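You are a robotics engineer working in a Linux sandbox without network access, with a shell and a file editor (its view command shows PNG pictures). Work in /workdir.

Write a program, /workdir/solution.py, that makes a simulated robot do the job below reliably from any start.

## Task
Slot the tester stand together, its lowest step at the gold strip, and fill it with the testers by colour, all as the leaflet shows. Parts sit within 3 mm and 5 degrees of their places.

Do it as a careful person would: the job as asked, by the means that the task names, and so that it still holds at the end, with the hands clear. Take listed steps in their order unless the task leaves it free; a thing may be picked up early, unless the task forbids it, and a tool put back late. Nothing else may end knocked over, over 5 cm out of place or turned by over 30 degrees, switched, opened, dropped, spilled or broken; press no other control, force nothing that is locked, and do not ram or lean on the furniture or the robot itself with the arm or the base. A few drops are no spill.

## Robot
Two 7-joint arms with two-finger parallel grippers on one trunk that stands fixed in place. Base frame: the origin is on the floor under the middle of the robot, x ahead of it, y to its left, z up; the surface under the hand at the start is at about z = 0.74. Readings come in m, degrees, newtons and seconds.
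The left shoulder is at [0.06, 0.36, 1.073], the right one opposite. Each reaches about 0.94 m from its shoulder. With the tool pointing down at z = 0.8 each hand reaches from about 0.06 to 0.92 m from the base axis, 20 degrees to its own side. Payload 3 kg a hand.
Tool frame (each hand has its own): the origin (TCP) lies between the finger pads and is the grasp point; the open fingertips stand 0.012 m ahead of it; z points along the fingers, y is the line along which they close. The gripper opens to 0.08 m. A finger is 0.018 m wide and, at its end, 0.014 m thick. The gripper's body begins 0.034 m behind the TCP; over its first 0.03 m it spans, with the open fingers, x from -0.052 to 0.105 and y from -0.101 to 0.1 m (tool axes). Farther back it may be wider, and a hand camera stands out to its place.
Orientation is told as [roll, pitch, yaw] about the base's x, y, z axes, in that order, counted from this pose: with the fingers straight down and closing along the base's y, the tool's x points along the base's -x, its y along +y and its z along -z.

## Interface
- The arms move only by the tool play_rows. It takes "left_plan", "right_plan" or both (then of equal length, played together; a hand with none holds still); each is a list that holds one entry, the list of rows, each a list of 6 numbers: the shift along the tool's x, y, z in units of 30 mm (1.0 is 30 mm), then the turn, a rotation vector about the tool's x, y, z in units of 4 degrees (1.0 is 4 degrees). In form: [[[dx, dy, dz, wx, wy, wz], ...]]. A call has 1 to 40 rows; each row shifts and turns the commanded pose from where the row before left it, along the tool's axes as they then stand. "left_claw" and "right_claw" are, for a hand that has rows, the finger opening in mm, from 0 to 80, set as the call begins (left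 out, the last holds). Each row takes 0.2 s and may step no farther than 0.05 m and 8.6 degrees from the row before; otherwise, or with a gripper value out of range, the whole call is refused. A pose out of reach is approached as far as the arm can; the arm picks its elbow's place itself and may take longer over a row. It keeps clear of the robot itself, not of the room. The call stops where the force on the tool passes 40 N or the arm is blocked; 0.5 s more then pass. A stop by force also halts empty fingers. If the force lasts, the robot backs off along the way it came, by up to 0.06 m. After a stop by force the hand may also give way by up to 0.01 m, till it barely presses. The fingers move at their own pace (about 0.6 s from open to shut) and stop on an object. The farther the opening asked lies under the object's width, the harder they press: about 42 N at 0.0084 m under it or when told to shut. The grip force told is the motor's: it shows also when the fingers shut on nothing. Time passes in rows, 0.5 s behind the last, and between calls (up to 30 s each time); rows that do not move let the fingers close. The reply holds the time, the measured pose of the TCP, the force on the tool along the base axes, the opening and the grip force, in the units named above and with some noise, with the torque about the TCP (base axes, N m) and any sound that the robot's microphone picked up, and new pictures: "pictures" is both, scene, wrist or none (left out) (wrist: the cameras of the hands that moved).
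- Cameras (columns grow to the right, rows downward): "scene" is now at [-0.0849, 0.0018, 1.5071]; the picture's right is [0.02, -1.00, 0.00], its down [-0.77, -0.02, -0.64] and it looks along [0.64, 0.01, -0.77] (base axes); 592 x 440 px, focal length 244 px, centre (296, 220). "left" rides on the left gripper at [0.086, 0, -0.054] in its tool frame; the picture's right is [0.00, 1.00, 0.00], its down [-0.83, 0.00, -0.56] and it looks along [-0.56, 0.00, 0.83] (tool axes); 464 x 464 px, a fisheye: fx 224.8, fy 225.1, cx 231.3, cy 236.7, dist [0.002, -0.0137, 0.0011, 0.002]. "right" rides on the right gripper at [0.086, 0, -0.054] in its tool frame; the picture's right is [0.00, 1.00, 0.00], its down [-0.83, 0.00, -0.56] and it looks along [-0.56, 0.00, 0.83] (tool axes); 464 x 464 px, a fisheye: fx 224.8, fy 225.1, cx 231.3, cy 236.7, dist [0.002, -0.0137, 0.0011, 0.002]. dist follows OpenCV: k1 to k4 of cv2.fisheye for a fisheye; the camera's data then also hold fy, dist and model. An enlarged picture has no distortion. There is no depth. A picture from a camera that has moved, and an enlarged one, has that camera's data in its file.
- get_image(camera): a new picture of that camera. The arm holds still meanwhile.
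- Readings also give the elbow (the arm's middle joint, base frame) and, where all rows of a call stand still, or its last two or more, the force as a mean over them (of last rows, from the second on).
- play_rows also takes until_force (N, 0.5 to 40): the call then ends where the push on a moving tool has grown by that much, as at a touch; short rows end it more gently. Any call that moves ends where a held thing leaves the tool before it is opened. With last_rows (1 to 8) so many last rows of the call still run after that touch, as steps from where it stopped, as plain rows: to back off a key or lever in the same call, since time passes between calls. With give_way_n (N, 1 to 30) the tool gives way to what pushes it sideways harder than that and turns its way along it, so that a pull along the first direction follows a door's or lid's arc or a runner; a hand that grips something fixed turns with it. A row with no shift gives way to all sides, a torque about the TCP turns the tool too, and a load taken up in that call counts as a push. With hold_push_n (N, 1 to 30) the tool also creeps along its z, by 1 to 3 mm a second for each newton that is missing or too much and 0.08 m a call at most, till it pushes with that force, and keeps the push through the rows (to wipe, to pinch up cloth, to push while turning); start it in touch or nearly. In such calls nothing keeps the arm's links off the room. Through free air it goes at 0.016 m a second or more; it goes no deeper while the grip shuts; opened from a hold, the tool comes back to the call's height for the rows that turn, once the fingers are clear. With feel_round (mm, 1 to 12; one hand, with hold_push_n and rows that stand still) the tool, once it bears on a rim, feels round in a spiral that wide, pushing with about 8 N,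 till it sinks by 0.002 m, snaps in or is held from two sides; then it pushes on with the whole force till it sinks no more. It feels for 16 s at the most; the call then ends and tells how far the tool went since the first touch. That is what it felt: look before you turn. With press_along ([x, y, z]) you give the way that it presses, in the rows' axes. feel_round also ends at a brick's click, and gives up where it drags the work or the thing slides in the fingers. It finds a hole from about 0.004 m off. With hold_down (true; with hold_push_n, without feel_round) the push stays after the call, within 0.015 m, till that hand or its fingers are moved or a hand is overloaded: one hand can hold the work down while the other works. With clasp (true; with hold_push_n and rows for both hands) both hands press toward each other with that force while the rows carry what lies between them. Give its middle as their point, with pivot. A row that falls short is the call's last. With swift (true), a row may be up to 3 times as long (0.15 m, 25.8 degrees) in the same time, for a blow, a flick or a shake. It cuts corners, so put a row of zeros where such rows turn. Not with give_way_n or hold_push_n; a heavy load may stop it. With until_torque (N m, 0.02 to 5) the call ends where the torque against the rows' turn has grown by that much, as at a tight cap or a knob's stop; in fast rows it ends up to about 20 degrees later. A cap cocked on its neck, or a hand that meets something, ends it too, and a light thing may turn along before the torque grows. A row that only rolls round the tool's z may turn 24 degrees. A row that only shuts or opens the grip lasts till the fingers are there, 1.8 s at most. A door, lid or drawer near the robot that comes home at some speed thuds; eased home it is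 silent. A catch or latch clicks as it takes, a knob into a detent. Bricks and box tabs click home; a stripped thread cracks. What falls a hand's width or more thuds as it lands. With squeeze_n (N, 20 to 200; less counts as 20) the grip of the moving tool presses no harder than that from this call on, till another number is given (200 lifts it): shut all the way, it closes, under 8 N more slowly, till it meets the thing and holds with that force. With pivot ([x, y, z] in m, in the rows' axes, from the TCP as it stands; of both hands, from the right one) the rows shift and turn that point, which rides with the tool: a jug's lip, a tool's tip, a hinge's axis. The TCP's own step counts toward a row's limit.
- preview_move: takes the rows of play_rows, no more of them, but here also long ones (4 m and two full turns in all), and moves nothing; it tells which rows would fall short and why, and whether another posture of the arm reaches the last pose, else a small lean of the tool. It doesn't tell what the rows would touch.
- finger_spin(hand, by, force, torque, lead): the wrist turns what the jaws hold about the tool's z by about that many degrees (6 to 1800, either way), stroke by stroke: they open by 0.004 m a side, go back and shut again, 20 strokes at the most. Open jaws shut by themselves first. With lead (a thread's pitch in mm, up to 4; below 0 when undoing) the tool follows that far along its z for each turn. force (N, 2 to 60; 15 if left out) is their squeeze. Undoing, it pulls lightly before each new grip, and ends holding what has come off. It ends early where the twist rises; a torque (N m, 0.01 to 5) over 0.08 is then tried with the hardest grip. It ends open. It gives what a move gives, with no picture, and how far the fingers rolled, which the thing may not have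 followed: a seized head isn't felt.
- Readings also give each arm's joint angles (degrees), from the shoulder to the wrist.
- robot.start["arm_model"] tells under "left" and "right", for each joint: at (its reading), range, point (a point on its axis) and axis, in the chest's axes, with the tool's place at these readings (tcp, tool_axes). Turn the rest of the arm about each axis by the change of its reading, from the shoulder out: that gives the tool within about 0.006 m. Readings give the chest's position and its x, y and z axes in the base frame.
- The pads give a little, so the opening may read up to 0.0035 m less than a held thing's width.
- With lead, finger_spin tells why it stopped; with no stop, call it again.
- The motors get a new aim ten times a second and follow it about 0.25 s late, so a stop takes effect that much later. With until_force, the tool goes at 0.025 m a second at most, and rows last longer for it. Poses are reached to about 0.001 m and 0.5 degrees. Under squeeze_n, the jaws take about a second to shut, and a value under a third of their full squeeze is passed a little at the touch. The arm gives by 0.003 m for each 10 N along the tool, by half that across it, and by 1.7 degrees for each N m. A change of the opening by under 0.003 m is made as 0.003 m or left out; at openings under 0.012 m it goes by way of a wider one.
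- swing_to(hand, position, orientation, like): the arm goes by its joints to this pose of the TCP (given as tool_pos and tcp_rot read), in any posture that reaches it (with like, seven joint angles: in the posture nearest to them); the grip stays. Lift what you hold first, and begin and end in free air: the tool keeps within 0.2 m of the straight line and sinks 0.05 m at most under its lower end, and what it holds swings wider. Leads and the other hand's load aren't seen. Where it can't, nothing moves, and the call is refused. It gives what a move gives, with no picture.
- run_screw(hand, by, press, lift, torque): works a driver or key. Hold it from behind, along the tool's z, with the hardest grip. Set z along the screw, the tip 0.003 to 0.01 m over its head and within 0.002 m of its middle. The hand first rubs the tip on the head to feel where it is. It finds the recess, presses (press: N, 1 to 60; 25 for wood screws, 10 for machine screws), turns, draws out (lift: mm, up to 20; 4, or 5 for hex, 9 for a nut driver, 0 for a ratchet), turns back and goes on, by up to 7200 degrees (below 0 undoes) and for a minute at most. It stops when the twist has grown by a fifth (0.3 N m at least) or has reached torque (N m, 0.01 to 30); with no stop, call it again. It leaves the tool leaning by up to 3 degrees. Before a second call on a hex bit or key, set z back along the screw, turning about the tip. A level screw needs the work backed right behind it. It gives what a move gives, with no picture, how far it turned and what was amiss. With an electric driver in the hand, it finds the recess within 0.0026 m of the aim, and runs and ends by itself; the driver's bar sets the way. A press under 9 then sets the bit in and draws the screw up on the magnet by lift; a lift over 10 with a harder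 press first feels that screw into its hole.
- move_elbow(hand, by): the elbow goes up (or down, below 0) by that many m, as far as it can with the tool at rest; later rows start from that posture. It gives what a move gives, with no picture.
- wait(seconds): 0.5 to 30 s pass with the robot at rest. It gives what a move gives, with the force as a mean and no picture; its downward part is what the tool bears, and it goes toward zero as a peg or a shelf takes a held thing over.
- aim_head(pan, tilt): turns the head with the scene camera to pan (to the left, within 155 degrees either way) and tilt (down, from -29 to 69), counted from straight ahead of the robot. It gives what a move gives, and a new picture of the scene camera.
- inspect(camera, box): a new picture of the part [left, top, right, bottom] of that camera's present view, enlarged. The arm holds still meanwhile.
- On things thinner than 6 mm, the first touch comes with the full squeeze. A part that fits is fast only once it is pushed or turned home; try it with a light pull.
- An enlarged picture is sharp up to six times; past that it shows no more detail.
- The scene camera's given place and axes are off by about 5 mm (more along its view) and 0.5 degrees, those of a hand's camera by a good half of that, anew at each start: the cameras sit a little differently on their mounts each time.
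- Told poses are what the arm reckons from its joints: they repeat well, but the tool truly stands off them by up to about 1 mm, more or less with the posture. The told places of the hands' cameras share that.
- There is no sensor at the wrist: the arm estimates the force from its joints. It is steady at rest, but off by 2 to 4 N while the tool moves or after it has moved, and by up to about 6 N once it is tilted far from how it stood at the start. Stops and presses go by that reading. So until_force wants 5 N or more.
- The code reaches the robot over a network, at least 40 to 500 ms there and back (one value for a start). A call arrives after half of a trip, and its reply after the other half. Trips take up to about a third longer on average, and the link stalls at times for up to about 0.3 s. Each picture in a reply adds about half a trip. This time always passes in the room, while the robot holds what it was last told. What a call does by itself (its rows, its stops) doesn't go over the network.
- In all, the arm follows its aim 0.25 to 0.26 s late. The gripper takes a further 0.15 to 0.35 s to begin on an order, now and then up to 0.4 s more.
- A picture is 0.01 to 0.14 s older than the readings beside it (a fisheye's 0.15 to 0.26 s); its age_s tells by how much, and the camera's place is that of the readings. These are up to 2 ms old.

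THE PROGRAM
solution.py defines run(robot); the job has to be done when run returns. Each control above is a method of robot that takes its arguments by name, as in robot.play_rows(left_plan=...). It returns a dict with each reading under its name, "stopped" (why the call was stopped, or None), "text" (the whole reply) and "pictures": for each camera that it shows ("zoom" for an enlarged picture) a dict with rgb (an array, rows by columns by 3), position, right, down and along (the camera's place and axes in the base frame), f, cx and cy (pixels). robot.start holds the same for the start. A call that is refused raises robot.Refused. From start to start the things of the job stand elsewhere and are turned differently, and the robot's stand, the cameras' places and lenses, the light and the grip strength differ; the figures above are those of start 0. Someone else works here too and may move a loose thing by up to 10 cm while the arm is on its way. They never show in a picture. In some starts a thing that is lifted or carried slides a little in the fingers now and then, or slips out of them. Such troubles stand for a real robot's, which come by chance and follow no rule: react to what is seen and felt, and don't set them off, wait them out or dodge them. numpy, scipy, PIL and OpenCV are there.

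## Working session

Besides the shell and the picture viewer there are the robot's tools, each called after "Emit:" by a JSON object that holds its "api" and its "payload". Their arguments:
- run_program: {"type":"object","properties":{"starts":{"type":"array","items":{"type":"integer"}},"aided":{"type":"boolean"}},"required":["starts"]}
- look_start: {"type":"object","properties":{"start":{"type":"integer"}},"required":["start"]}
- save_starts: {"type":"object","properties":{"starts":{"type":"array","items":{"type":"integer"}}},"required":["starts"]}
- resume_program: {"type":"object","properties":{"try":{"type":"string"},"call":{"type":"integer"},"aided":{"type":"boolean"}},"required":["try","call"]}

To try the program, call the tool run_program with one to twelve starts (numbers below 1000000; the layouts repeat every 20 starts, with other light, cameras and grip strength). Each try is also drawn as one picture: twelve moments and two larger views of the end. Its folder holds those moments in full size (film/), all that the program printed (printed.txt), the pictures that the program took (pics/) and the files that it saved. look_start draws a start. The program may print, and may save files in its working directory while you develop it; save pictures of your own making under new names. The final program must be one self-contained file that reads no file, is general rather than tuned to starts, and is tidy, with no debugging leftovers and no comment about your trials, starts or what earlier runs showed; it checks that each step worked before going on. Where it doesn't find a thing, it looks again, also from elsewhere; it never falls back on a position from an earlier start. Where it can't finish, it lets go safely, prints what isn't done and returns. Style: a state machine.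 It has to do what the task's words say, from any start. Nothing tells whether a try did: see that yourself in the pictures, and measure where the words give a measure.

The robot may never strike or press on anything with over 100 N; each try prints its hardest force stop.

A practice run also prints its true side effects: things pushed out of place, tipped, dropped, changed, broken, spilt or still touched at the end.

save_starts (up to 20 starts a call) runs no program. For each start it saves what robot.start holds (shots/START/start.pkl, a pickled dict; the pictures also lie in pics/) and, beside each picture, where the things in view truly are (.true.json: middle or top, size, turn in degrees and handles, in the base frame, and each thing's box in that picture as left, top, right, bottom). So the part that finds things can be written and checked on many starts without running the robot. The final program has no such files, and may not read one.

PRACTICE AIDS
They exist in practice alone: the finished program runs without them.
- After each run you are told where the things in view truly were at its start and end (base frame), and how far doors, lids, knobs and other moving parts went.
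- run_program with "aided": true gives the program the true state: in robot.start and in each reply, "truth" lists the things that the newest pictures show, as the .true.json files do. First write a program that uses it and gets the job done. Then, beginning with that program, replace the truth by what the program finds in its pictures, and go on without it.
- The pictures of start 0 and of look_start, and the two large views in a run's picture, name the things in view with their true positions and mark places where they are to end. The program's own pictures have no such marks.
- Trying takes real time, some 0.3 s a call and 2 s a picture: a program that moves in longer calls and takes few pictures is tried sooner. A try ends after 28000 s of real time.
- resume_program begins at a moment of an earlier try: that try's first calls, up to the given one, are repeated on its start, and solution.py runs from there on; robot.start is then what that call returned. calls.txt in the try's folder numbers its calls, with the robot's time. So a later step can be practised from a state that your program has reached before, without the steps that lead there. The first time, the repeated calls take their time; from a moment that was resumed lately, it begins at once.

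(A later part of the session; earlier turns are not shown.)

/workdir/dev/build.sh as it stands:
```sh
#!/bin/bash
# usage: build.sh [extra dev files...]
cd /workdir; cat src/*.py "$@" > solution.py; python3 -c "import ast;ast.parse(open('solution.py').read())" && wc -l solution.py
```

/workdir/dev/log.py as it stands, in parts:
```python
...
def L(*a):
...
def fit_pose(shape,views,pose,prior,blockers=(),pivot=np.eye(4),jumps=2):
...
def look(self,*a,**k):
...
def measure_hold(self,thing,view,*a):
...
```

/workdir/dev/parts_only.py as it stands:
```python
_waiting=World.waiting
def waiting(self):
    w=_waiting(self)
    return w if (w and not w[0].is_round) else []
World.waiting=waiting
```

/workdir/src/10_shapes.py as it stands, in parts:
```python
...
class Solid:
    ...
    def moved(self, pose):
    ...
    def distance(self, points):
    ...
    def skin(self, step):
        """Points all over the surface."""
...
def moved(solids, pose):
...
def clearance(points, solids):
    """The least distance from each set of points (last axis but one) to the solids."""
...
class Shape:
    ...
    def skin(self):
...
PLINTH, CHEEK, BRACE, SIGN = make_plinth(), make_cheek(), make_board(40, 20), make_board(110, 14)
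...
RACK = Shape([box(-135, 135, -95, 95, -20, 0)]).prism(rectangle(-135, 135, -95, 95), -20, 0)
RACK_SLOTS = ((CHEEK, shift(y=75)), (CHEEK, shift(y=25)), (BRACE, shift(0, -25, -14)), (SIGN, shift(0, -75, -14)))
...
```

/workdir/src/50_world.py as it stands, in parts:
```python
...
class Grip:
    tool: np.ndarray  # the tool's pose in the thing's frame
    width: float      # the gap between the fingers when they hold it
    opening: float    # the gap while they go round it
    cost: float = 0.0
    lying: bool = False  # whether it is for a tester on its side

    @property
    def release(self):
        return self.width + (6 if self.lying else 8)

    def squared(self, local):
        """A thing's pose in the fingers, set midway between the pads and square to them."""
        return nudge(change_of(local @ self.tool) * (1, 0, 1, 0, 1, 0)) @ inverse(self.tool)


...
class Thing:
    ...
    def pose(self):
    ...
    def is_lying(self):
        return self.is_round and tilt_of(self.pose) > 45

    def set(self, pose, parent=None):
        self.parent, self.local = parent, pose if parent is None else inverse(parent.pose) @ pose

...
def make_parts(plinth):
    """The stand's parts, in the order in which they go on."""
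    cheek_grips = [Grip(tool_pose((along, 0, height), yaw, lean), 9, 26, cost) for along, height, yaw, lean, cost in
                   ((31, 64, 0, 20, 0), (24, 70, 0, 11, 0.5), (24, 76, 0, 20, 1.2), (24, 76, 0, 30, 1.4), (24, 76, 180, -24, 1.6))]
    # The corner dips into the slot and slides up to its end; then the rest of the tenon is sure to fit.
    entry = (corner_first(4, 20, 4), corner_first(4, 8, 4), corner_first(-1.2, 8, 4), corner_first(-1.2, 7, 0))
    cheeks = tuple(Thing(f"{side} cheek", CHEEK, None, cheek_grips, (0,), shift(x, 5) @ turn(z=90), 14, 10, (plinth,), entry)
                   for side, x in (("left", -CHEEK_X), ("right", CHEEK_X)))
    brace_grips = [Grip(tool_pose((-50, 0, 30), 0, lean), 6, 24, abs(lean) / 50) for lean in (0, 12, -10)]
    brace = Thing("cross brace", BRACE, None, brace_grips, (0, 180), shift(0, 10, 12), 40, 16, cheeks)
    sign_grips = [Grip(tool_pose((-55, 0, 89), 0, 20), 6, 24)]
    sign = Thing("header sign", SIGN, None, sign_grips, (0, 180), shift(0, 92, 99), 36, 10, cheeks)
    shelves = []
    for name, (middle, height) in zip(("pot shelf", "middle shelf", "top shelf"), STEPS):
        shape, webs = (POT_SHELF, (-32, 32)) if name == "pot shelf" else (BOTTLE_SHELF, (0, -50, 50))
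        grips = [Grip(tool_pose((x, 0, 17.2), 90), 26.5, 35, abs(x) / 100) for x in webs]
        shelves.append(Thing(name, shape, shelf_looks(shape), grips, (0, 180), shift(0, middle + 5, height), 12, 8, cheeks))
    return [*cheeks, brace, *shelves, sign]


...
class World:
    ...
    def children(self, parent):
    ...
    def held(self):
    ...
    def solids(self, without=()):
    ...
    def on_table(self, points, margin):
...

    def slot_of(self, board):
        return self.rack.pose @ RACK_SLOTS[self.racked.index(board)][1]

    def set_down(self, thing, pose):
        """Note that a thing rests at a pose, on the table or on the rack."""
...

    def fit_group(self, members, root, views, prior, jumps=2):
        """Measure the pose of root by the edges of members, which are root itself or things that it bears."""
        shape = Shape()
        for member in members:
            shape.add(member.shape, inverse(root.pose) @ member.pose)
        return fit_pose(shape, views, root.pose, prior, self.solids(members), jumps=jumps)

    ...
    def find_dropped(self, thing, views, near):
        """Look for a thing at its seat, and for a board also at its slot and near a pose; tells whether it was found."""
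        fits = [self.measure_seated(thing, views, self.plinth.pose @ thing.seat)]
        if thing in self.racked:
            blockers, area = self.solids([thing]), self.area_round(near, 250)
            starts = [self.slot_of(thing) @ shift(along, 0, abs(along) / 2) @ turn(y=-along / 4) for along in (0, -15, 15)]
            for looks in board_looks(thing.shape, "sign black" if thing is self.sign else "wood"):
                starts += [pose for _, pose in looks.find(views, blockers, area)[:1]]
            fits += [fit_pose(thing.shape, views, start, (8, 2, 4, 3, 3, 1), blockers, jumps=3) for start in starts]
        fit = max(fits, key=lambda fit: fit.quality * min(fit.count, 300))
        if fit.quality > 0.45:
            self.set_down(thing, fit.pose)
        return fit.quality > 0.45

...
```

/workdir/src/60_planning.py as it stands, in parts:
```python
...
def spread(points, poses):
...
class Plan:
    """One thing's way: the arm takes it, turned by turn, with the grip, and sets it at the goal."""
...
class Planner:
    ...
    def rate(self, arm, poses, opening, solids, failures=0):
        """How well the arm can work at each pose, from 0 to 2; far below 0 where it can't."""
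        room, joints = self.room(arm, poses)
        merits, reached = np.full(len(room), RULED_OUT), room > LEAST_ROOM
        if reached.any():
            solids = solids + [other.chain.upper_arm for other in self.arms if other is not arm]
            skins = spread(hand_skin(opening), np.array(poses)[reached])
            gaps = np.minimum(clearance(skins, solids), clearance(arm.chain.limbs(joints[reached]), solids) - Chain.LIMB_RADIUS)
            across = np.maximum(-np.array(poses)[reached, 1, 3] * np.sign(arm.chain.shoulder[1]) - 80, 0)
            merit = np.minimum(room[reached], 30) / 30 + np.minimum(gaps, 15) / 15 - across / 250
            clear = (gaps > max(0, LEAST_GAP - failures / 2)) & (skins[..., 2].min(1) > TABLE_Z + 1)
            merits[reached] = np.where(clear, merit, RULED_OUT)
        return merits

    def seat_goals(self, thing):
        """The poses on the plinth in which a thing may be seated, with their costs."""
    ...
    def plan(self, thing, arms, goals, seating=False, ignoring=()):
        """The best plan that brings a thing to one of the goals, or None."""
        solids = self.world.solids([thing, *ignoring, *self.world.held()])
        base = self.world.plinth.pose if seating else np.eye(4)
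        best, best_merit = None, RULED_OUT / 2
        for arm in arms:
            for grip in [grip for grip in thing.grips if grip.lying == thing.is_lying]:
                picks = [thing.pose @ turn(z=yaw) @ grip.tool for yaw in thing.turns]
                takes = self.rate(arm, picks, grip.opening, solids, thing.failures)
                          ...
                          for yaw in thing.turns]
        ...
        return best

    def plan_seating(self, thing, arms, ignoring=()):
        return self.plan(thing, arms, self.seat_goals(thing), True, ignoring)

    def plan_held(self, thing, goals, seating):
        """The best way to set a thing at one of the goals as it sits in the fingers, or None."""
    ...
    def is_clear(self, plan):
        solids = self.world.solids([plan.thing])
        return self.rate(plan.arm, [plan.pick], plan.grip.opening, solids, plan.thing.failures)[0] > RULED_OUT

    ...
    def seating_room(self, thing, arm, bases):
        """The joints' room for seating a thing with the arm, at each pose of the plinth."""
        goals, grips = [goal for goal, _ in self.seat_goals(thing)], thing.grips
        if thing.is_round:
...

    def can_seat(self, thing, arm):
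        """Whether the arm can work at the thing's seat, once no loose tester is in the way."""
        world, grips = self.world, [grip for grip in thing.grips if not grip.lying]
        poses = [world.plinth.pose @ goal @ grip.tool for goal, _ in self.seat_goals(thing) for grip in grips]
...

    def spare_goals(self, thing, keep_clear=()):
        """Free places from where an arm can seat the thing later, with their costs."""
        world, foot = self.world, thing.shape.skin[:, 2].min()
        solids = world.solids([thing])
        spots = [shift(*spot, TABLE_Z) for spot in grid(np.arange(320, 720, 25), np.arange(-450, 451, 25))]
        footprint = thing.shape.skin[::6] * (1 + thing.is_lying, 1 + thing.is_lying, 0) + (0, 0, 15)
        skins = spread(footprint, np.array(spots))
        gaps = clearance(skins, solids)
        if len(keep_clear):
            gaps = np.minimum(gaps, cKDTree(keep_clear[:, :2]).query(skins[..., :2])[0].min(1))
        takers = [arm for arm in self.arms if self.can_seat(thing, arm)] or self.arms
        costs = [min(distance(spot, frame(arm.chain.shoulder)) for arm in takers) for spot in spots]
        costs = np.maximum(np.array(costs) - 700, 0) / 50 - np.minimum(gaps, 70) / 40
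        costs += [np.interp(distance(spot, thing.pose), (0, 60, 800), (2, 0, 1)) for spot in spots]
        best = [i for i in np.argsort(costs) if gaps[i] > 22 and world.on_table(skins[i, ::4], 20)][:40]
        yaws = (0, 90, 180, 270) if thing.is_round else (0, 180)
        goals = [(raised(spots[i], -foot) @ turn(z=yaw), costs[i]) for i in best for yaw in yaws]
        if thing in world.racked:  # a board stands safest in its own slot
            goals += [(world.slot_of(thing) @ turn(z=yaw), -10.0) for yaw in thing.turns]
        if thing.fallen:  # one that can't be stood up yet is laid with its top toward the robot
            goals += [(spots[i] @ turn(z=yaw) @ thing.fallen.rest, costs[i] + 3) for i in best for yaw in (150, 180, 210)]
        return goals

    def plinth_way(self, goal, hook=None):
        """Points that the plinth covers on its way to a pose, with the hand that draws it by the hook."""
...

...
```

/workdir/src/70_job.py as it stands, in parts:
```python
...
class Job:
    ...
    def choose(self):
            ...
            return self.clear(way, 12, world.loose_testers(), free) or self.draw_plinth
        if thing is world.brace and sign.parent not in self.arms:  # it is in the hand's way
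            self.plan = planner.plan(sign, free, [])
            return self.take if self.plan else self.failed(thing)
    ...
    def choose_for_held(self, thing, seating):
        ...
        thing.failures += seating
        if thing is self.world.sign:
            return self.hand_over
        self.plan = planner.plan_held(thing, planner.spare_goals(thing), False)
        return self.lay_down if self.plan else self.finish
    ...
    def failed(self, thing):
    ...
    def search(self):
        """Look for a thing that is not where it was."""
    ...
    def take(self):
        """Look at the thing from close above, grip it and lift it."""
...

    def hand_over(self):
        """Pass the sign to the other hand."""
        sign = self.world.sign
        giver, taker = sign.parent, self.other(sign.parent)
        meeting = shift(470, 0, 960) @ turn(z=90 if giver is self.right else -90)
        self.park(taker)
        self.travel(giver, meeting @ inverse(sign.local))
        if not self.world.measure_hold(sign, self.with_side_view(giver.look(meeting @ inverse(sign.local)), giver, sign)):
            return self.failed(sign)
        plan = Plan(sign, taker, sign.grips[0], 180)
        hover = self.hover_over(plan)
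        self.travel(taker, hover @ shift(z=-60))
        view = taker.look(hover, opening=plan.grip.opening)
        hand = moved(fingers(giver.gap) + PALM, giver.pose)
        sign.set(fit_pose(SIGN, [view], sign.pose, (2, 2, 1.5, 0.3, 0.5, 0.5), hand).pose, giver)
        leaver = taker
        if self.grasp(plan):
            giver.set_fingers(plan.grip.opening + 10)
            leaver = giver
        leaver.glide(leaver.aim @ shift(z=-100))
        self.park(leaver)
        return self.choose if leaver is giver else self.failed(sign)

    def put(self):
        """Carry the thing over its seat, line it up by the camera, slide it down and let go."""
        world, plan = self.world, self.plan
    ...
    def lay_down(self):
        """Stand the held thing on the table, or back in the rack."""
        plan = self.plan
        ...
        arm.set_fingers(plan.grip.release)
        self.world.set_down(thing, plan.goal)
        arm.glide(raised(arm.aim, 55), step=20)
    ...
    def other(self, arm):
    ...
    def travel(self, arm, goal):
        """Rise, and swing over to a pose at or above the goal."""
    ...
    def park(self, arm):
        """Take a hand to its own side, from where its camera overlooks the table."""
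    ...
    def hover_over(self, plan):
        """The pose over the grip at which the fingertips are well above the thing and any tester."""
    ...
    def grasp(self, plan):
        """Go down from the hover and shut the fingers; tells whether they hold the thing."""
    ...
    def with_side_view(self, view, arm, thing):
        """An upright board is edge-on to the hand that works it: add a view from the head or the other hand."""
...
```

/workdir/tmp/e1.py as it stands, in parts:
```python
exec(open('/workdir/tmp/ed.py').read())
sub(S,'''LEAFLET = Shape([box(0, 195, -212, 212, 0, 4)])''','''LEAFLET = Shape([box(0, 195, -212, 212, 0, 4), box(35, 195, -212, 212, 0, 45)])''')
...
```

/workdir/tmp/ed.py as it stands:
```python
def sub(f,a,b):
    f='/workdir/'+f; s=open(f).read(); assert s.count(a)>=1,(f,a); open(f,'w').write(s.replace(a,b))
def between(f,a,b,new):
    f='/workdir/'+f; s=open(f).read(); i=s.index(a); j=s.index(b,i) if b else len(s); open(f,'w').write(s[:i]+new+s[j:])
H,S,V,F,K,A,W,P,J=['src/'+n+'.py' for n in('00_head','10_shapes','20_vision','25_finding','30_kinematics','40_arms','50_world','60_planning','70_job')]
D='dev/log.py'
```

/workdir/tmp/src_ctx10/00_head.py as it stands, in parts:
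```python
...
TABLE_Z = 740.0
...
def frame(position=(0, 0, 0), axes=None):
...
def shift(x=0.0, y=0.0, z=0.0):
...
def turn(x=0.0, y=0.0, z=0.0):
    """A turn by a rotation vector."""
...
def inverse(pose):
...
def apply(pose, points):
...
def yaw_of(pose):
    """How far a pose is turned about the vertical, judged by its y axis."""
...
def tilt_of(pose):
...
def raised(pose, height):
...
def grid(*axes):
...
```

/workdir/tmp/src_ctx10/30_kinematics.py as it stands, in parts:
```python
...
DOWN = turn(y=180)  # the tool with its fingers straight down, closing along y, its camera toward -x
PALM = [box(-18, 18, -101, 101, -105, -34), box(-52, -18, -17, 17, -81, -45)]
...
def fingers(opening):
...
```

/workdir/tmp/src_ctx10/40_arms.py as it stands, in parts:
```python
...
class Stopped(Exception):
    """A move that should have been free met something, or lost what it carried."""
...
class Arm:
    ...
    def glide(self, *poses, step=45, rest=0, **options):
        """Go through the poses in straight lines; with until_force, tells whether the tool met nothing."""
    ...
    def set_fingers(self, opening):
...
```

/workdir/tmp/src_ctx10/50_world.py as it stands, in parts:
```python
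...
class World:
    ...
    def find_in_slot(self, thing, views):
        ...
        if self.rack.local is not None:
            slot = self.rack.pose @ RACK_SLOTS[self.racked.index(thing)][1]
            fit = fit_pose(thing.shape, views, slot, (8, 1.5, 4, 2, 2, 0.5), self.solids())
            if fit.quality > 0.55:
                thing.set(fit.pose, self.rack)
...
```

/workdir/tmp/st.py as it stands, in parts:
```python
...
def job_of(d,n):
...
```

```bash
cd /workdir; cp -r src tmp/src_ctx11; cat > tmp/e.py <<'EOF'
exec(open('/workdir/tmp/ed.py').read())
sub(W,"# whether it is for a tester on its side","# whether it is for a thing on its side")
sub(W,"        return self.is_round and tilt_of(self.pose) > 45","        return tilt_of(self.pose) > 45")
sub(W,'''    brace = Thing("cross brace"''','''    brace_grips += [Grip(shift(-70, side * 10.2, 20) @ turn(x=-side * 90) @ DOWN, 40, 54, lying=True) for side in (1, -1)]
    brace = Thing("cross brace"''')
sub(P,"solids = self.world.solids([thing, *ignoring, *self.world.held()])","solids = self.world.solids([thing, thing.parent, *ignoring, *self.world.held()])")
sub(P,"solids = self.world.solids([plan.thing])","solids = self.world.solids([plan.thing, plan.thing.parent])")
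sub(P,"(skins[..., 2].min(1) > TABLE_Z + 1)","(skins[..., 2].min(1) > TABLE_Z)")
sub(P,'''    def plan_seating(self, thing, arms, ignoring=()):
''','''    def plan_seating(self, thing, arms, ignoring=()):
        if thing.is_lying and not thing.is_round:  # it has to change hands before it can be seated
            return self.plan(thing, arms, [], ignoring=ignoring)
''')
sub(P,"goals, grips = [goal for goal, _ in self.seat_goals(thing)], thing.grips","goals, grips = [goal for goal, _ in self.seat_goals(thing)], thing.upright_grips")
sub(P,"world, grips = self.world, [grip for grip in thing.grips if not grip.lying]","world, grips = self.world, thing.upright_grips")
sub(W,'''    def set(self, pose, parent=None):''','''    @property
    def upright_grips(self):
        return [grip for grip in self.grips if not grip.lying]

    def set(self, pose, parent=None):''')
sub(P,'''        if thing.fallen:  # one that''','''        if thing is world.brace:  # held by its edges, it can only be laid flat
            goals += [(raised(spots[i], 3) @ turn(x=roll), costs[i] + 3) for i in best for roll in (90, -90)]
        if thing.fallen:  # one that''')
sub(J,'''        if thing is world.brace and sign.parent not in self.arms:  # it is in the hand's way
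''','''        if thing in (world.brace, sign) and sign.parent not in self.arms:  # in the rack, it bars the way to the brace
''')
sub(J,'''        if thing is self.world.sign:
            return self.hand_over
''','''        if thing is self.world.sign or thing is self.world.brace and thing.grip.lying:
            in_other_hand = self.world.children(self.other(thing.parent))
            if not in_other_hand:
                return self.hand_over
            thing = in_other_hand[0]
''')
between(J,'    def hand_over(self):','    def put(self):','''    def hand_over(self):
        """Pass the held board to the other hand."""
        board = self.world.held()[0]
        giver, taker, opening = board.parent, self.other(board.parent), board.grip.opening + 10
        yaw = 30 if board.grip.lying else 90
        meeting = shift(470, 0, 960) @ turn(z=yaw if giver is self.right else -yaw) @ inverse(board.local)
        self.park(taker)
        self.travel(giver, meeting)
        if not self.world.measure_hold(board, self.with_side_view(giver.look(meeting), giver, board)):
            return self.failed(board)
        plan = Plan(board, taker, board.grips[0], 180)
        hover = self.hover_over(plan)
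        self.travel(taker, hover @ shift(z=-60))
        view = taker.look(hover, opening=plan.grip.opening)
        hand = moved(fingers(giver.gap) + PALM, giver.pose)
        board.set(fit_pose(board.shape, [view], board.pose, (2, 2, 1.5, 0.3, 0.5, 0.5), hand).pose, giver)
        leaver = taker
        if self.grasp(plan):
            giver.set_fingers(opening)
            leaver = giver
        leaver.glide(leaver.aim @ shift(z=-100))
        self.park(leaver)
        return self.choose if leaver is giver else self.failed(board)

''')
EOF
python3 tmp/e.py
cat > dev/drop.py <<'EOF'

# DEV: let a board go while it is lifted
def dev_setup(J):
    seed=int(abs(J.left.pose[0,3]*100+J.right.pose[1,3]*1000+J.head_eye[0]*1e4))
    rng=np.random.default_rng(seed); W=J.world
    target=W.brace
    height=float(rng.choice([35,60,100])); off=rng.normal(size=2)*15; take=J.take; done=[]
    def dropping():
        nxt=take()
        if J.plan.thing is target and target.parent is J.plan.arm and not done:
            done.append(1); arm=J.plan.arm; L('DROP',target.name,height); print('DROP',target.name,height)
            arm.glide(shift(*off,height)@arm.aim@turn(x=rng.normal()*6,z=rng.normal()*10))
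            try: arm.glide(raised(arm.aim,120),opening=arm.gap+4)
            except Stopped: pass
            arm.aim=arm.pose; arm.set_fingers(0)
            raise Stopped('dev')
        return nxt
    J.take=dropping
EOF
dev/build.sh dev/log.py dev/drop.py dev/parts_only.py
```

```text
2157 solution.py
```

Emit:
{"api": "run_program", "payload": {"starts": [208,202,206,215], "aided": true}}

```text
start 208: the program ran to its end; ended at 241 s after 119 calls; force stops 0; side effects: stand brace is still touched; stand sign is still touched; picture: runs/035_start208/film.png
truly, at the start (base frame, m): stand plinth middle [0.613, -0.032, 0.753], turned -84.0 degrees; stepped cheek middle [0.596, -0.229, 0.82], turned -1.0 degrees; stepped cheek middle [0.595, -0.279, 0.82], turned -1.0 degrees; cross brace middle [0.594, -0.329, 0.766], turned -1.0 degrees; header sign middle [0.593, -0.379, 0.801], turned -1.0 degrees; tester pot middle [0.419, -0.149, 0.76], turned 37.0 degrees; tester pot middle [0.405, 0.095, 0.76], turned -83.0 degrees; tester pot middle [0.348, -0.245, 0.76], turned 59.0 degrees; pot shelf middle [0.551, 0.276, 0.746], turned 0.0 degrees; tester dropper middle [0.401, 0.212, 0.784], turned 150.0 degrees; tester dropper middle [0.765, -0.443, 0.784], turned 167.0 degrees; tester dropper middle [0.367, 0.348, 0.784], turned 18.0 degrees; tester dropper middle [0.36, -0.02, 0.784], turned 141.0 degrees; bottle shelf middle [0.586, 0.175, 0.746], turned -3.0 degrees; tester spray middle [0.333, 0.112, 0.784], turned -16.0 degrees; tester spray middle [0.464, -0.501, 0.784], turned -48.0 degrees
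truly, at the end (base frame, m): stand plinth middle [0.613, -0.032, 0.753], turned -84.0 degrees; stepped cheek middle [0.607, 0.076, 0.826], turned 6.0 degrees; stepped cheek middle [0.628, -0.139, 0.826], turned 6.0 degrees; cross brace middle [0.408, -0.556, 1.154], turned 43.0 degrees; header sign middle [0.404, 0.561, 1.106], turned 138.0 degrees; tester pot middle [0.419, -0.149, 0.76], turned 37.0 degrees; tester pot middle [0.405, 0.095, 0.76], turned -83.0 degrees; tester pot middle [0.348, -0.245, 0.76], turned 59.0 degrees; pot shelf middle [0.551, 0.276, 0.746], turned 0.0 degrees; tester dropper middle [0.401, 0.212, 0.784], turned 150.0 degrees; tester dropper middle [0.765, -0.443, 0.784], turned 167.0 degrees; tester dropper middle [0.367, 0.348, 0.784], turned 18.0 degrees; tester dropper middle [0.36, -0.02, 0.784], turned 141.0 degrees; bottle shelf middle [0.586, 0.175, 0.746], turned -3.0 degrees; tester spray middle [0.333, 0.112, 0.784], turned -16.0 degrees; tester spray middle [0.464, -0.501, 0.784], turned -48.0 degrees
DROP cross brace 60.0
Not done: cross brace, pot shelf, middle shelf, top shelf, header sign, pink spray, purple spray, teal spray, black spray, brown dropper, red dropper, orange dropper, blue dropper, white pot, yellow pot, green pot

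start 202: the program ran to its end; ended at 419 s after 245 calls; force stops 0; side effects: none; picture: runs/035_start202/film.png
truly, at the start (base frame, m): stand plinth middle [0.591, 0.016, 0.753], turned -101.0 degrees; stepped cheek middle [0.59, -0.181, 0.82], turned 2.0 degrees; stepped cheek middle [0.592, -0.231, 0.82], turned 2.0 degrees; cross brace middle [0.594, -0.281, 0.766], turned 2.0 degrees; header sign middle [0.596, -0.331, 0.801], turned 2.0 degrees; tester pot middle [0.433, -0.407, 0.76], turned -12.0 degrees; tester pot middle [0.34, 0.242, 0.76], turned -74.0 degrees; tester pot middle [0.373, -0.21, 0.76], turned 105.0 degrees; pot shelf middle [0.589, 0.322, 0.746], turned -1.0 degrees; tester dropper middle [0.413, 0.209, 0.784], turned -92.0 degrees; tester dropper middle [0.642, -0.395, 0.784], turned -61.0 degrees; tester dropper middle [0.346, -0.117, 0.784], turned 28.0 degrees; tester dropper middle [0.413, -0.121, 0.784], turned 5.0 degrees; bottle shelf middle [0.589, 0.222, 0.746], turned 2.0 degrees; tester spray middle [0.41, -0.046, 0.784], turned -177.0 degrees; tester spray middle [0.513, -0.436, 0.784], turned -116.0 degrees
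truly, at the end (base frame, m): stand plinth middle [0.591, 0.016, 0.753], turned -101.0 degrees; stepped cheek middle [0.618, 0.121, 0.826], turned -11.0 degrees; stepped cheek middle [0.575, -0.091, 0.826], turned -11.0 degrees; cross brace middle [0.601, 0.014, 0.797], turned -101.0 degrees; header sign middle [0.682, -0.003, 0.92], turned 79.0 degrees; tester pot middle [0.433, -0.407, 0.76], turned -12.0 degrees; tester pot middle [0.34, 0.242, 0.76], turned -74.0 degrees; tester pot middle [0.373, -0.21, 0.76], turned 105.0 degrees; pot shelf middle [0.525, 0.029, 0.792], turned 79.0 degrees; tester dropper middle [0.413, 0.209, 0.784], turned -92.0 degrees; tester dropper middle [0.642, -0.395, 0.784], turned -61.0 degrees; tester dropper middle [0.346, -0.117, 0.784], turned 28.0 degrees; tester dropper middle [0.413, -0.121, 0.784], turned 5.0 degrees; bottle shelf middle [0.639, 0.006, 0.856], turned 79.0 degrees; tester spray middle [0.41, -0.046, 0.784], turned -177.0 degrees; tester spray middle [0.513, -0.436, 0.784], turned -116.0 degrees
DROP cross brace 35.0
Not done: pink spray, purple spray, teal spray, black spray, brown dropper, red dropper, orange dropper, blue dropper, white pot, yellow pot, green pot

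start 206: the program ran to its end; ended at 425 s after 247 calls; force stops 0; side effects: none; picture: runs/035_start206/film.png
truly, at the start (base frame, m): stand plinth middle [0.676, -0.07, 0.753], turned -176.0 degrees; stepped cheek middle [0.596, -0.249, 0.82], turned 5.0 degrees; stepped cheek middle [0.601, -0.299, 0.82], turned 5.0 degrees; cross brace middle [0.605, -0.349, 0.766], turned 5.0 degrees; header sign middle [0.609, -0.399, 0.801], turned 5.0 degrees; tester pot middle [0.314, -0.109, 0.76], turned -36.0 degrees; tester pot middle [0.423, 0.025, 0.76], turned -53.0 degrees; tester pot middle [0.343, -0.305, 0.76], turned 130.0 degrees; pot shelf middle [0.504, 0.468, 0.746], turned 178.0 degrees; tester dropper middle [0.353, 0.165, 0.784], turned 56.0 degrees; tester dropper middle [0.549, -0.478, 0.784], turned -56.0 degrees; tester dropper middle [0.367, 0.335, 0.784], turned 57.0 degrees; tester dropper middle [0.385, -0.162, 0.784], turned 161.0 degrees; bottle shelf middle [0.532, 0.187, 0.746], turned 13.0 degrees; tester spray middle [0.566, 0.097, 0.784], turned 72.0 degrees; tester spray middle [0.391, -0.048, 0.784], turned -102.0 degrees
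truly, at the end (base frame, m): stand plinth middle [0.657, -0.056, 0.753], turned -176.0 degrees; stepped cheek middle [0.766, -0.052, 0.826], turned -86.0 degrees; stepped cheek middle [0.55, -0.069, 0.826], turned -86.0 degrees; cross brace middle [0.658, -0.066, 0.797], turned -176.0 degrees; header sign middle [0.665, -0.148, 0.92], turned 5.0 degrees; tester pot middle [0.314, -0.109, 0.76], turned -36.0 degrees; tester pot middle [0.423, 0.025, 0.76], turned -53.0 degrees; tester pot middle [0.343, -0.305, 0.76], turned 130.0 degrees; pot shelf middle [0.652, 0.011, 0.792], turned -176.0 degrees; tester dropper middle [0.353, 0.165, 0.784], turned 56.0 degrees; tester dropper middle [0.549, -0.478, 0.784], turned -56.0 degrees; tester dropper middle [0.367, 0.335, 0.784], turned 57.0 degrees; tester dropper middle [0.385, -0.162, 0.784], turned 161.0 degrees; bottle shelf middle [0.657, -0.046, 0.824], turned 4.0 degrees; tester spray middle [0.566, 0.097, 0.784], turned 72.0 degrees; tester spray middle [0.391, -0.048, 0.784], turned -102.0 degrees
DROP cross brace 35.0
Not done: pink spray, purple spray, teal spray, black spray, brown dropper, red dropper, orange dropper, blue dropper, white pot, yellow pot, green pot

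start 215: the program ran to its end; ended at 491 s after 286 calls; force stops 0; side effects: none; picture: runs/035_start215/film.png
truly, at the start (base frame, m): stand plinth middle [0.504, -0.08, 0.753], turned 2.0 degrees; stepped cheek middle [0.505, -0.282, 0.82], turned -17.0 degrees; stepped cheek middle [0.49, -0.329, 0.82], turned -17.0 degrees; cross brace middle [0.476, -0.377, 0.766], turned -17.0 degrees; header sign middle [0.461, -0.425, 0.801], turned -17.0 degrees; tester pot middle [0.253, -0.436, 0.76], turned -91.0 degrees; tester pot middle [0.346, 0.42, 0.76], turned -59.0 degrees; tester pot middle [0.309, -0.031, 0.76], turned -87.0 degrees; pot shelf middle [0.468, 0.262, 0.746], turned 0.0 degrees; tester dropper middle [0.242, 0.158, 0.784], turned -177.0 degrees; tester dropper middle [0.234, -0.135, 0.784], turned 7.0 degrees; tester dropper middle [0.315, 0.054, 0.784], turned 140.0 degrees; tester dropper middle [0.481, 0.084, 0.784], turned -7.0 degrees; bottle shelf middle [0.485, 0.17, 0.746], turned 0.0 degrees; tester spray middle [0.311, -0.147, 0.784], turned 138.0 degrees; tester spray middle [0.242, -0.274, 0.784], turned -106.0 degrees
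truly, at the end (base frame, m): stand plinth middle [0.504, -0.08, 0.753], turned 2.0 degrees; stepped cheek middle [0.396, -0.079, 0.826], turned 92.0 degrees; stepped cheek middle [0.612, -0.072, 0.826], turned 92.0 degrees; cross brace middle [0.504, -0.07, 0.797], turned -178.0 degrees; header sign middle [0.443, -0.487, 0.754], turned -16.0 degrees; tester pot middle [0.253, -0.436, 0.76], turned -91.0 degrees; tester pot middle [0.346, 0.42, 0.76], turned -59.0 degrees; tester pot middle [0.309, -0.031, 0.76], turned -87.0 degrees; pot shelf middle [0.507, -0.149, 0.792], turned 2.0 degrees; tester dropper middle [0.242, 0.158, 0.784], turned -177.0 degrees; tester dropper middle [0.234, -0.135, 0.784], turned 7.0 degrees; tester dropper middle [0.315, 0.054, 0.784], turned 140.0 degrees; tester dropper middle [0.481, 0.084, 0.784], turned -7.0 degrees; bottle shelf middle [0.503, -0.032, 0.856], turned 2.0 degrees; tester spray middle [0.311, -0.147, 0.784], turned 138.0 degrees; tester spray middle [0.242, -0.274, 0.784], turned -106.0 degrees
DROP cross brace 35.0
Not done: header sign, pink spray, purple spray, teal spray, black spray, brown dropper, red dropper, orange dropper, blue dropper, white pot, yellow pot, green pot
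```

```bash
cd /workdir; for s in 208 215; do echo == $s; grep -vE " fit " runs/035_start$s/log.txt | sed -n '/DROP cross/,$p' | grep -vE "LOOK|SIDE" | sed -E 's/ +/ /g' | cut -c1-150 | head -$([ $s = 208 ] && echo 32 || echo 64); done; for s in 202 206; do grep -E "DROPPED|STATE" runs/035_start$s/log.txt | sed -n '/DROPPED/,+12p' | cut -c1-120; done
```

```text
== 208
197.3 #99 DROP cross brace 60.0
198.4 #100 play_ r 2 [ 540.8 -317.4 860.6] [-5.7 0.2 2.5] F [-0.1 0.1 -0.6] gap 5.7 
199.8 #101 play_ r 3 {'right_claw': 9.7} [ 540.6 -317.4 980.4] [-5.7 0.3 2.5] F [-0.6 1.7 -0.5] gap 9.1 heard: thud, thud
201.1 #102 play_ r 1 {'right_claw': 0.0} [ 540.5 -317.3 981.2] [-5.7 0.3 2.5] F [-0.4 1.6 -0.5] gap 0.0 
201.1 #102 STATE recover
202.9 #103 STATE failed cross brace
202.9 #103 STATE choose
202.9 #103 STATE search
203.9 #104 play_ l 1 [ 359.8 600.3 1129.9] [ 0.1 -28. -42. ] F [ 0.7 1.3 -0.6] gap 5.7 
204.9 #105 play_ r 1 [ 540.6 -317.2 1009.8] [-5.7 0.3 2.6] F [-0.5 0.7 -0.6] gap 0.0 
207.0 #106 swing r 0 [ 608.5 -225. 1006.1] [ -0.1 10. -44.1] F [ 0.2 1. -1. ] gap 0.0 
208.3 #107 play_ r 2 [ 608.5 -225. 1006.2] [ 0. 9.9 -43.9] F [ 0.2 1.1 -1.1] gap 0.0 
211.9 #108 swing r 0 [ 605.5 -408.6 1005.7] [ 0. 10.1 52.9] F [-1.1 1.7 0.3] gap 0.0 
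213.1 #109 play_ r 2 [ 605.6 -408.2 1005.7] [ 0. 10.1 52.8] F [-0.9 1.8 0.2] gap 0.0 
216.0 #110 swing r 0 [ 359.4 -599.9 1130.2] [ 0.1 -27.9 72.1] F [-0.1 0.4 -0.8] gap 0.0 
217.4 #112 SEATED cross brace q 0.18 h 5.3
217.4 #112 DROPPED cross brace True [ 636.8 -470.8 753.5 42.8 -97.4 -109.1]
217.4 #112 STATE choose
217.4 #112 STATE take cross brace right turn 180 grip [4] seating False
227.9 #113 swing r 0 [ 571.9 -504.1 860. ] [ 4.6 -4.9 42.3] F [-2. 0.6 0.7] gap 0.0 
229.9 #114 play_ r 3 {'right_claw': 54.0} [ 571.8 -504.3 859.9] [ 4.7 -4.8 42.2] F [-2. 0.9 0.6] gap 53.6 
232.0 #115 play_ r 4 [ 572.1 -502.9 796. ] [ 4.6 -4.9 42.2] F [-0.3 0.3 0.9] gap 53.6 
234.3 #116 play_ r 1 {'until_force': 10} [ 572.4 -502.5 759.7] [ 4.7 -4.8 42.2] F [-0.1 -0.1 -0.1] gap 53.6 
236.0 #117 play_ r 1 {'right_claw': 0.0} [ 572.6 -503. 759.7] [ 4.6 -4.9 42.2] F [-0.1 -0.6 -0.2] gap 38.8 
237.4 #118 play_ r 3 [ 572.6 -502.8 784.1] [ 4.6 -4.8 42.2] F [-0.3 1.3 -2.2] gap 38.8 
237.4 #118 STATE choose
237.4 #118 STATE finish
240.6 #119 swing r 0 [ 359.6 -600.4 1130.3] [ 0. -27.8 42. ] F [-0.4 0.7 -1.4] gap 38.8 
240.6 #119 STATE report
== 215
163.7 #89 DROP cross brace 35.0
164.8 #90 play_ l 2 [ 410.4 -366.2 835.9] [ -6.4 -12.6 -25.6] F [ 1.2 1.7 -0.1] gap 5.5 
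166.1 #91 play_ l 3 {'left_claw': 9.5} [ 410.8 -366.8 955.6] [ -6.4 -12.6 -25.6] F [-1. 0.6 -0.9] gap 9.0 
167.3 #92 play_ l 1 {'left_claw': 0.0} [ 410.7 -366.8 956. ] [ -6.6 -12.4 -25.5] F [-1.3 1.9 -0.3] gap 0.0 
167.3 #92 STATE recover
168.9 #93 STATE failed cross brace
168.9 #93 STATE choose
168.9 #93 STATE search
170.0 #94 play_ l 2 [ 410.9 -367.2 1009.9] [ -6.6 -12.4 -25.6] F [-0.3 1.3 -1.2] gap 0.0 
170.8 #95 play_ r 1 [ 359.7 -600.1 1129.7] [ 0. -28.1 42. ] F [ 2.6 1. -2.3] gap 5.7 
172.3 #96 swing l 0 [ 436.8 -213.5 1005.7] [-0.1 9.8 1.7] F [ 0.1 0.2 -0.7] gap 0.0 
173.3 #97 play_ l 2 [ 436.6 -213.8 1005.8] [0. 9.8 1.5] F [ 0. 0.8 -1.1] gap 0.0 
176.7 #98 swing l 0 [ 281.8 -177.1 1005.5] [ 0.1 10.1 -125.3] F [ 0.9 -0.3 -1.1] gap 0.0 
177.8 #99 play_ l 2 [ 281.9 -177.1 1005.5] [ 0.1 10.1 -125.2] F [ 1.1 -0.3 -1.1] gap 0.0 
180.4 #100 swing l 0 [ 529.8 259.3 1073.9] [-11.5 -5.7 -95.7] F [ 0.3 0. -2. ] gap 0.0 
182.9 #101 swing l 0 [ 359.9 600.3 1129.9] [ -0.1 -27.9 -71.9] F [ 0.4 -0.3 -1. ] gap 0.0 
184.1 #103 SEATED cross brace q 0.15 h -2.4
184.1 #103 DROPPED cross brace True [ 455.3 -389.5 762.5 26.6 112.6 110.6]
184.1 #103 STATE choose
184.1 #103 STATE take cross brace left turn 180 grip [4] seating False
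193.7 #104 swing l 0 [ 669. 254.8 1051.5] [-13. -2.2 -47.8] F [ 0.7 -0.5 -0.4] gap 0.0 
197.2 #105 swing l 0 [ 402.6 -339.1 860.3] [ -0.7 -1.1 -27.5] F [ 0.3 1.9 -0.8] gap 0.0 
199.1 #106 play_ l 3 {'left_claw': 54.0} [ 402.5 -339.2 860.4] [ -0.8 -1.1 -27.6] F [ 0.5 1.6 -0.4] gap 54.0 
200.9 #107 play_ l 4 [ 403.1 -338.5 807.7] [ -0.8 -1.1 -27.6] F [1. 0.5 1.1] gap 54.0 
203.0 #108 play_ l 1 {'until_force': 10} [ 403.3 -338.5 772.9] [ -0.7 -1.1 -27.5] F [-0.5 1. 2.2] gap 54.0 
204.9 #109 play_ l 1 {'left_claw': 0.0} [ 403.5 -338. 772.6] [ -0.5 -1.1 -27.6] F [1.2 1.6 3.4] gap 38.7 
206.2 #110 play_ l 3 [ 403.2 -338.2 795.5] [ -0.7 -1.1 -27.5] F [-0.5 0.6 -0.9] gap 38.7 
206.2 #110 STATE choose
206.2 #110 STATE lay_down
207.8 #111 play_ l 2 [ 403.5 -338.3 851.1] [ -0.7 -1.1 -27.5] F [-1.6 -1.4 -0.8] gap 38.7 
210.5 #112 swing l 0 [ 670.9 253. 1065.5] [-11.3 -4.8 -33.1] F [ 0.8 0.7 -0.8] gap 38.7 
213.1 #113 swing l 0 [ 360.3 600.2 1130.4] [ 0. -28. -42.2] F [-0.1 0.9 0.4] gap 38.7 
215.8 #114 swing r 0 [ 514.2 -439.4 910.6] [ -0.1 -19.7 162.7] F [-0.9 1.6 -2.5] gap 5.7 
216.9 #115 play_ r 2 [ 514.1 -439.5 910.2] [ -0.1 -19.8 162.6] F [-0.9 1.7 -2.6] gap 5.7 
218.4 #116 play_ r 3 [ 514.2 -439.3 876.5] [ 0.1 -20.4 162.9] F [-2. 1.9 -4.1] gap 5.7 
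220.6 #117 play_ r 2 {'until_force': 9} [ 514.6 -439.4 848.7] [ 0.1 -20.4 162.8] F [-0.4 1.8 2.4] gap 5.7 STOP the force on the tool changed by as muc
222.7 #118 play_ r 1 {'right_claw': 14.0} [ 514.6 -439.4 848.8] [ 0.1 -20.4 162.9] F [-0.4 1.4 -2.9] gap 13.8 
224.0 #119 play_ r 3 [ 513.8 -439.5 903.6] [ 0.1 -20.3 162.9] F [-0.5 3. -3.6] gap 13.8 
224.0 #119 STATE choose
224.0 #119 STATE hand_over
226.1 #120 swing r 0 [ 359.9 -600.2 1129.9] [ -0.1 -28.2 72. ] F [ 1.6 0.1 -1.4] gap 13.8 
226.1 #121 REFUSED swing_to it found no way there; nothing moved
232.4 #122 play_ l 27 [ 402.4 25.2 1025.7] [ 89.8 -0.1 -30.3] F [ 0.9 0.1 -1.3] gap 38.7 
233.9 #123 play_ l 4 [403.8 24.2 980.3] [ 90.1 0.2 -30.2] F [-0.2 0. -1.3] gap 38.7 
235.0 #124 play_ r 2 [ 360.1 -600. 1129.9] [ 0. -28.2 72.1] F [ 2.4 1.3 -1.7] gap 13.8 
235.0 #125 SLID cross brace [-1. 0. -1.6 0. 1.5 -0. ]
239.2 #126 swing r 0 [ 514.7 -25.1 1090.1] [ 0.1 -0.7 151.5] F [-0.8 2.5 -1.6] gap 13.8 
240.7 #127 play_ r 4 {'right_claw': 24.0} [ 514.2 -24.8 1030.5] [ 0.1 -0.7 151.5] F [-1.6 2.8 -1.7] gap 23.8 
241.9 #128 play_ r 2 [ 513.2 -25.9 1024.6] [ 0.1 -0.7 151. ] F [-0.7 2.2 -1.2] gap 23.8 
244.0 #129 play_ r 1 {'until_force': 10} [513.8 -25.8 989.1] [ 0.1 -0.7 151. ] F [-1. 1.8 -0.7] gap 23.8 
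245.2 #130 play_ r 1 {'right_claw': 0.0} [513.8 -25.8 989.1] [ 0. -0.7 151. ] F [-1.1 1.7 -0.8] gap 5.5 
246.5 #131 play_ l 1 {'left_claw': 64.0} [403.7 24.2 980.4] [ 90. 0.2 -30.2] F [-0.4 1.1 -1.2] gap 63.8 
247.7 #132 play_ l 3 [353.2 -62.2 980.6] [ 89.9 0.2 -30.2] F [-0.7 0.4 -1. ] gap 63.8 
249.5 #133 play_ l 3 [ 353.9 -62.3 1100. ] [ 89.9 0.2 -30.2] F [-1.3 0.1 -0.6] gap 63.8 
249.5 #134 REFUSED swing_to it found no way there; nothing moved
250.9 #135 play_ l 15 [ 358. -35. 1099.3] [ 85.3 10.3 -27.4] F [-0.6 -0.1 -1.3] gap 63.8 left hand out of reach, approached as far as the arm can: row
250.9 #135 STATE recover
252.6 #136 STATE choose
252.6 #136 STATE put cross brace right turn 0 grip [0] seating True
259.1 #137 swing l 0 [ 420. 180.3 1075.2] [ 0.1 -28.1 -71.9] F [-0.1 1. -1.3] gap 63.8 
261.8 #138 swing l 0 [ 360.9 599.3 1129.7] [ 0. -28. -72.] F [ 0.5 1.3 -0.5] gap 63.8 
266.2 #139 swing r 0 [454.4 -72.5 975.3] [0. 0.1 2.1] F [-0.3 2.3 -1.5] gap 5.5 
267.2 #140 play_ r 2 [454.5 -72.6 975.2] [0. 0.1 2.2] F [-0.2 2.3 -1.5] gap 5.5 
267.2 #140 SEATED left cheek q 0.70 h 0.7
174.9 #102    DROPPED cross brace True [ 579.5 -247.5  762.4  -89.2  -15.8   15. ]
174.9 #102 STATE choose
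174.9 #102 STATE take cross brace left turn 0 grip [4] seating False
194.7 #109 STATE choose
194.7 #109 STATE lay_down
212.3 #118 STATE choose
212.3 #118 STATE hand_over
249.3 #137 STATE choose
249.3 #137 STATE put cross brace right turn 0 grip [0] seating True
270.5 #153 STATE check
273.5 #156 STATE choose
273.5 #156 STATE take pot shelf left turn 180 grip [0] seating True
289.1 #164 STATE put pot shelf left turn 180 grip [0] seating True
232.8 #128    DROPPED cross brace True [ 613.3 -358.2  760.6   -0.1   -0.5 -172.7]
232.8 #128 STATE choose
232.8 #128 STATE take cross brace right turn 180 grip [2] seating True
248.4 #134 STATE put cross brace right turn 180 grip [2] seating True
272.3 #150 STATE check
275.2 #153 STATE choose
275.2 #153 STATE hand_over
301.0 #167 STATE choose
301.0 #167 STATE take pot shelf left turn 180 grip [0] seating True
314.0 #174 STATE put pot shelf left turn 180 grip [0] seating True
330.0 #184 STATE check
331.6 #185 STATE choose
331.6 #185 STATE take middle shelf left turn 180 grip [0] seating True
```

```bash
cd /workdir; cat > tmp/e.py <<'EOF'
exec(open('/workdir/tmp/ed.py').read())
between(P,'    def spare_goals(self','    def plinth_way','''    def spare_goals(self, thing, keep_clear=()):
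        """Free places on the table from where the thing can be taken again later, with their costs."""
        world, foot = self.world, thing.shape.skin[:, 2].min()
        spots = [shift(*spot, TABLE_Z) for spot in grid(np.arange(320, 720, 25), np.arange(-600, 601, 25))]
        width = 2 if thing.is_round and thing.is_lying else 1
        skins = spread(thing.shape.skin[::6] * (width, width, 0) + (0, 0, 15), np.array(spots))
        gaps = clearance(skins, world.solids([thing]))
        if len(keep_clear):
            gaps = np.minimum(gaps, cKDTree(keep_clear[:, :2]).query(skins[..., :2])[0].min(1))
        takers = [thing.parent] if thing is world.sign else [arm for arm in self.arms if self.can_seat(thing, arm)] or self.arms
        costs = [min(distance(spot, frame(arm.chain.shoulder)) for arm in takers) for spot in spots]
        costs = np.maximum(np.array(costs) - 700, 0) / 50 - np.minimum(gaps, 70) / 40
        costs += [np.interp(distance(spot, thing.pose), (0, 60, 800), (2, 0, 1)) for spot in spots]
        best = [i for i in np.argsort(costs) if gaps[i] > 22 and world.on_table(skins[i, ::4], 20)][:40]
        yaws = (0, 90, 180, 270) if thing.is_round else (0, 180)
        rests = [(shift(z=-foot) @ turn(z=yaw), 0) for yaw in yaws]
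        if thing is world.brace:  # held by its edges, it can only be laid flat
            rests += [(shift(z=3) @ turn(z=yaw) @ turn(x=roll) @ shift(z=-20), 3) for yaw in yaws for roll in (90, -90)]
        if thing.fallen:  # one that can't be stood up yet is laid with its top toward the robot
            rests += [(turn(z=yaw) @ thing.fallen.rest, 3) for yaw in (150, 180, 210)]
        return [(spots[i] @ rest, costs[i] + cost) for i in best for rest, cost in rests]

''')
sub(J,'"""Stand the held thing on the table, or back in the rack."""','"""Set the held thing down on the table."""')
sub(J,'self.world.set_down(thing, plan.goal)','thing.set(plan.goal)')
between(W,'    def slot_of(self','    def fit_group','')
sub(W,'''            starts = [self.slot_of(thing) @ shift(along, 0, abs(along) / 2) @ turn(y=-along / 4) for along in (0, -15, 15)]
''','''            slot = self.rack.pose @ RACK_SLOTS[self.racked.index(thing)][1]
            starts = [slot @ shift(along, 0, abs(along) / 2) @ turn(y=-along / 4) for along in (0, -15, 15)]
''')
sub(W,'''            self.set_down(thing, fit.pose)
''','''            on_rack = clearance(apply(fit.pose, thing.shape.skin), moved(RACK.solids, self.rack.pose)) < 3
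            thing.set(fit.pose, self.rack if on_rack else None)
''')
EOF
python3 tmp/e.py; cat > tmp/t.py <<'EOF'
exec(open('/workdir/tmp/st.py').read())
import time
for d in sorted(glob.glob('/workdir/runs/033_*'))+sorted(glob.glob('/workdir/runs/030_*')):
    d=d.split('/')[-1]
    import re
    T=open(f'/workdir/runs/{d}/log.txt').read(); m=re.search(r'#(\d+) STATE take cross brace',T)
    if not m: continue
    J,P=job_of(d,int(m[1])); W=J.world; s=W.sign
    if s.parent not in J.arms: continue
    t=time.time(); p=J.planner.plan_held(s,J.planner.spare_goals(s),False)
    print(d,s.parent.side,p and (p.goal[:3,3],round(yaw_of(p.goal)),round(float(clearance(apply(p.goal,SIGN.skin),W.solids([s]))))),'table y',W.table[:,1].min(),W.table[:,1].max(),'%.1f s'%(time.time()-t))
EOF
python3 tmp/t.py
```

```text
033_start145 left (array([545., 600., 740.]), 0, 200) table y -674.0 726.0 0.2 s
033_start155 left (array([445., 525., 740.]), 180, 200) table y -726.0 670.0 0.4 s
033_start158 right (array([ 670., -425.,  740.]), 0, 200) table y -630.0 774.0 0.2 s
033_start300 left (array([570., 600., 740.]), 0, 73) table y -674.0 718.0 0.2 s
033_start301 left (array([545., -75., 740.]), 180, 24) table y -570.0 826.0 0.2 s
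033_start302 left (array([595., 575., 740.]), 0, 85) table y -694.0 722.0 0.2 s
033_start303 right (array([ 645., -450.,  740.]), 0, 200) table y -610.0 782.0 0.2 s
033_start304 left (array([620., 500., 740.]), 0, 200) table y -770.0 618.0 0.2 s
033_start305 left (array([545., 600., 740.]), 0, 200) table y -678.0 706.0 0.2 s
033_start306 left (array([570., 600., 740.]), 0, 200) table y -730.0 678.0 0.2 s
033_start307 left None table y -646.0 774.0 0.2 s
033_start308 left (array([620., 575., 740.]), 0, 200) table y -726.0 682.0 0.2 s
030_start141 left (array([545., -75., 740.]), 180, 28) table y -582.0 830.0 0.2 s
030_start142 left (array([595., 575., 740.]), 0, 83) table y -694.0 710.0 0.2 s
030_start143 right (array([ 645., -450.,  740.]), 0, 200) table y -630.0 782.0 0.2 s
030_start144 left (array([620., 500., 740.]), 0, 200) table y -794.0 642.0 0.2 s
030_start145 left (array([545., 600., 740.]), 0, 200) table y -674.0 726.0 0.2 s
030_start147 left None table y -638.0 782.0 0.2 s
030_start148 left (array([620., 575., 740.]), 0, 200) table y -742.0 674.0 0.2 s
030_start152 left (array([620., 500., 740.]), 0, 200) table y -722.0 666.0 0.2 s
030_start155 left (array([445., 525., 740.]), 180, 95) table y -726.0 670.0 0.4 s
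030_start157 left (array([595., 575., 740.]), 0, 200) table y -722.0 678.0 0.2 s
030_start158 right (array([ 670., -425.,  740.]), 0, 200) table y -630.0 774.0 0.2 s
030_start166 left (array([570., 600., 740.]), 0, 200) table y -742.0 662.0 0.4 s
```

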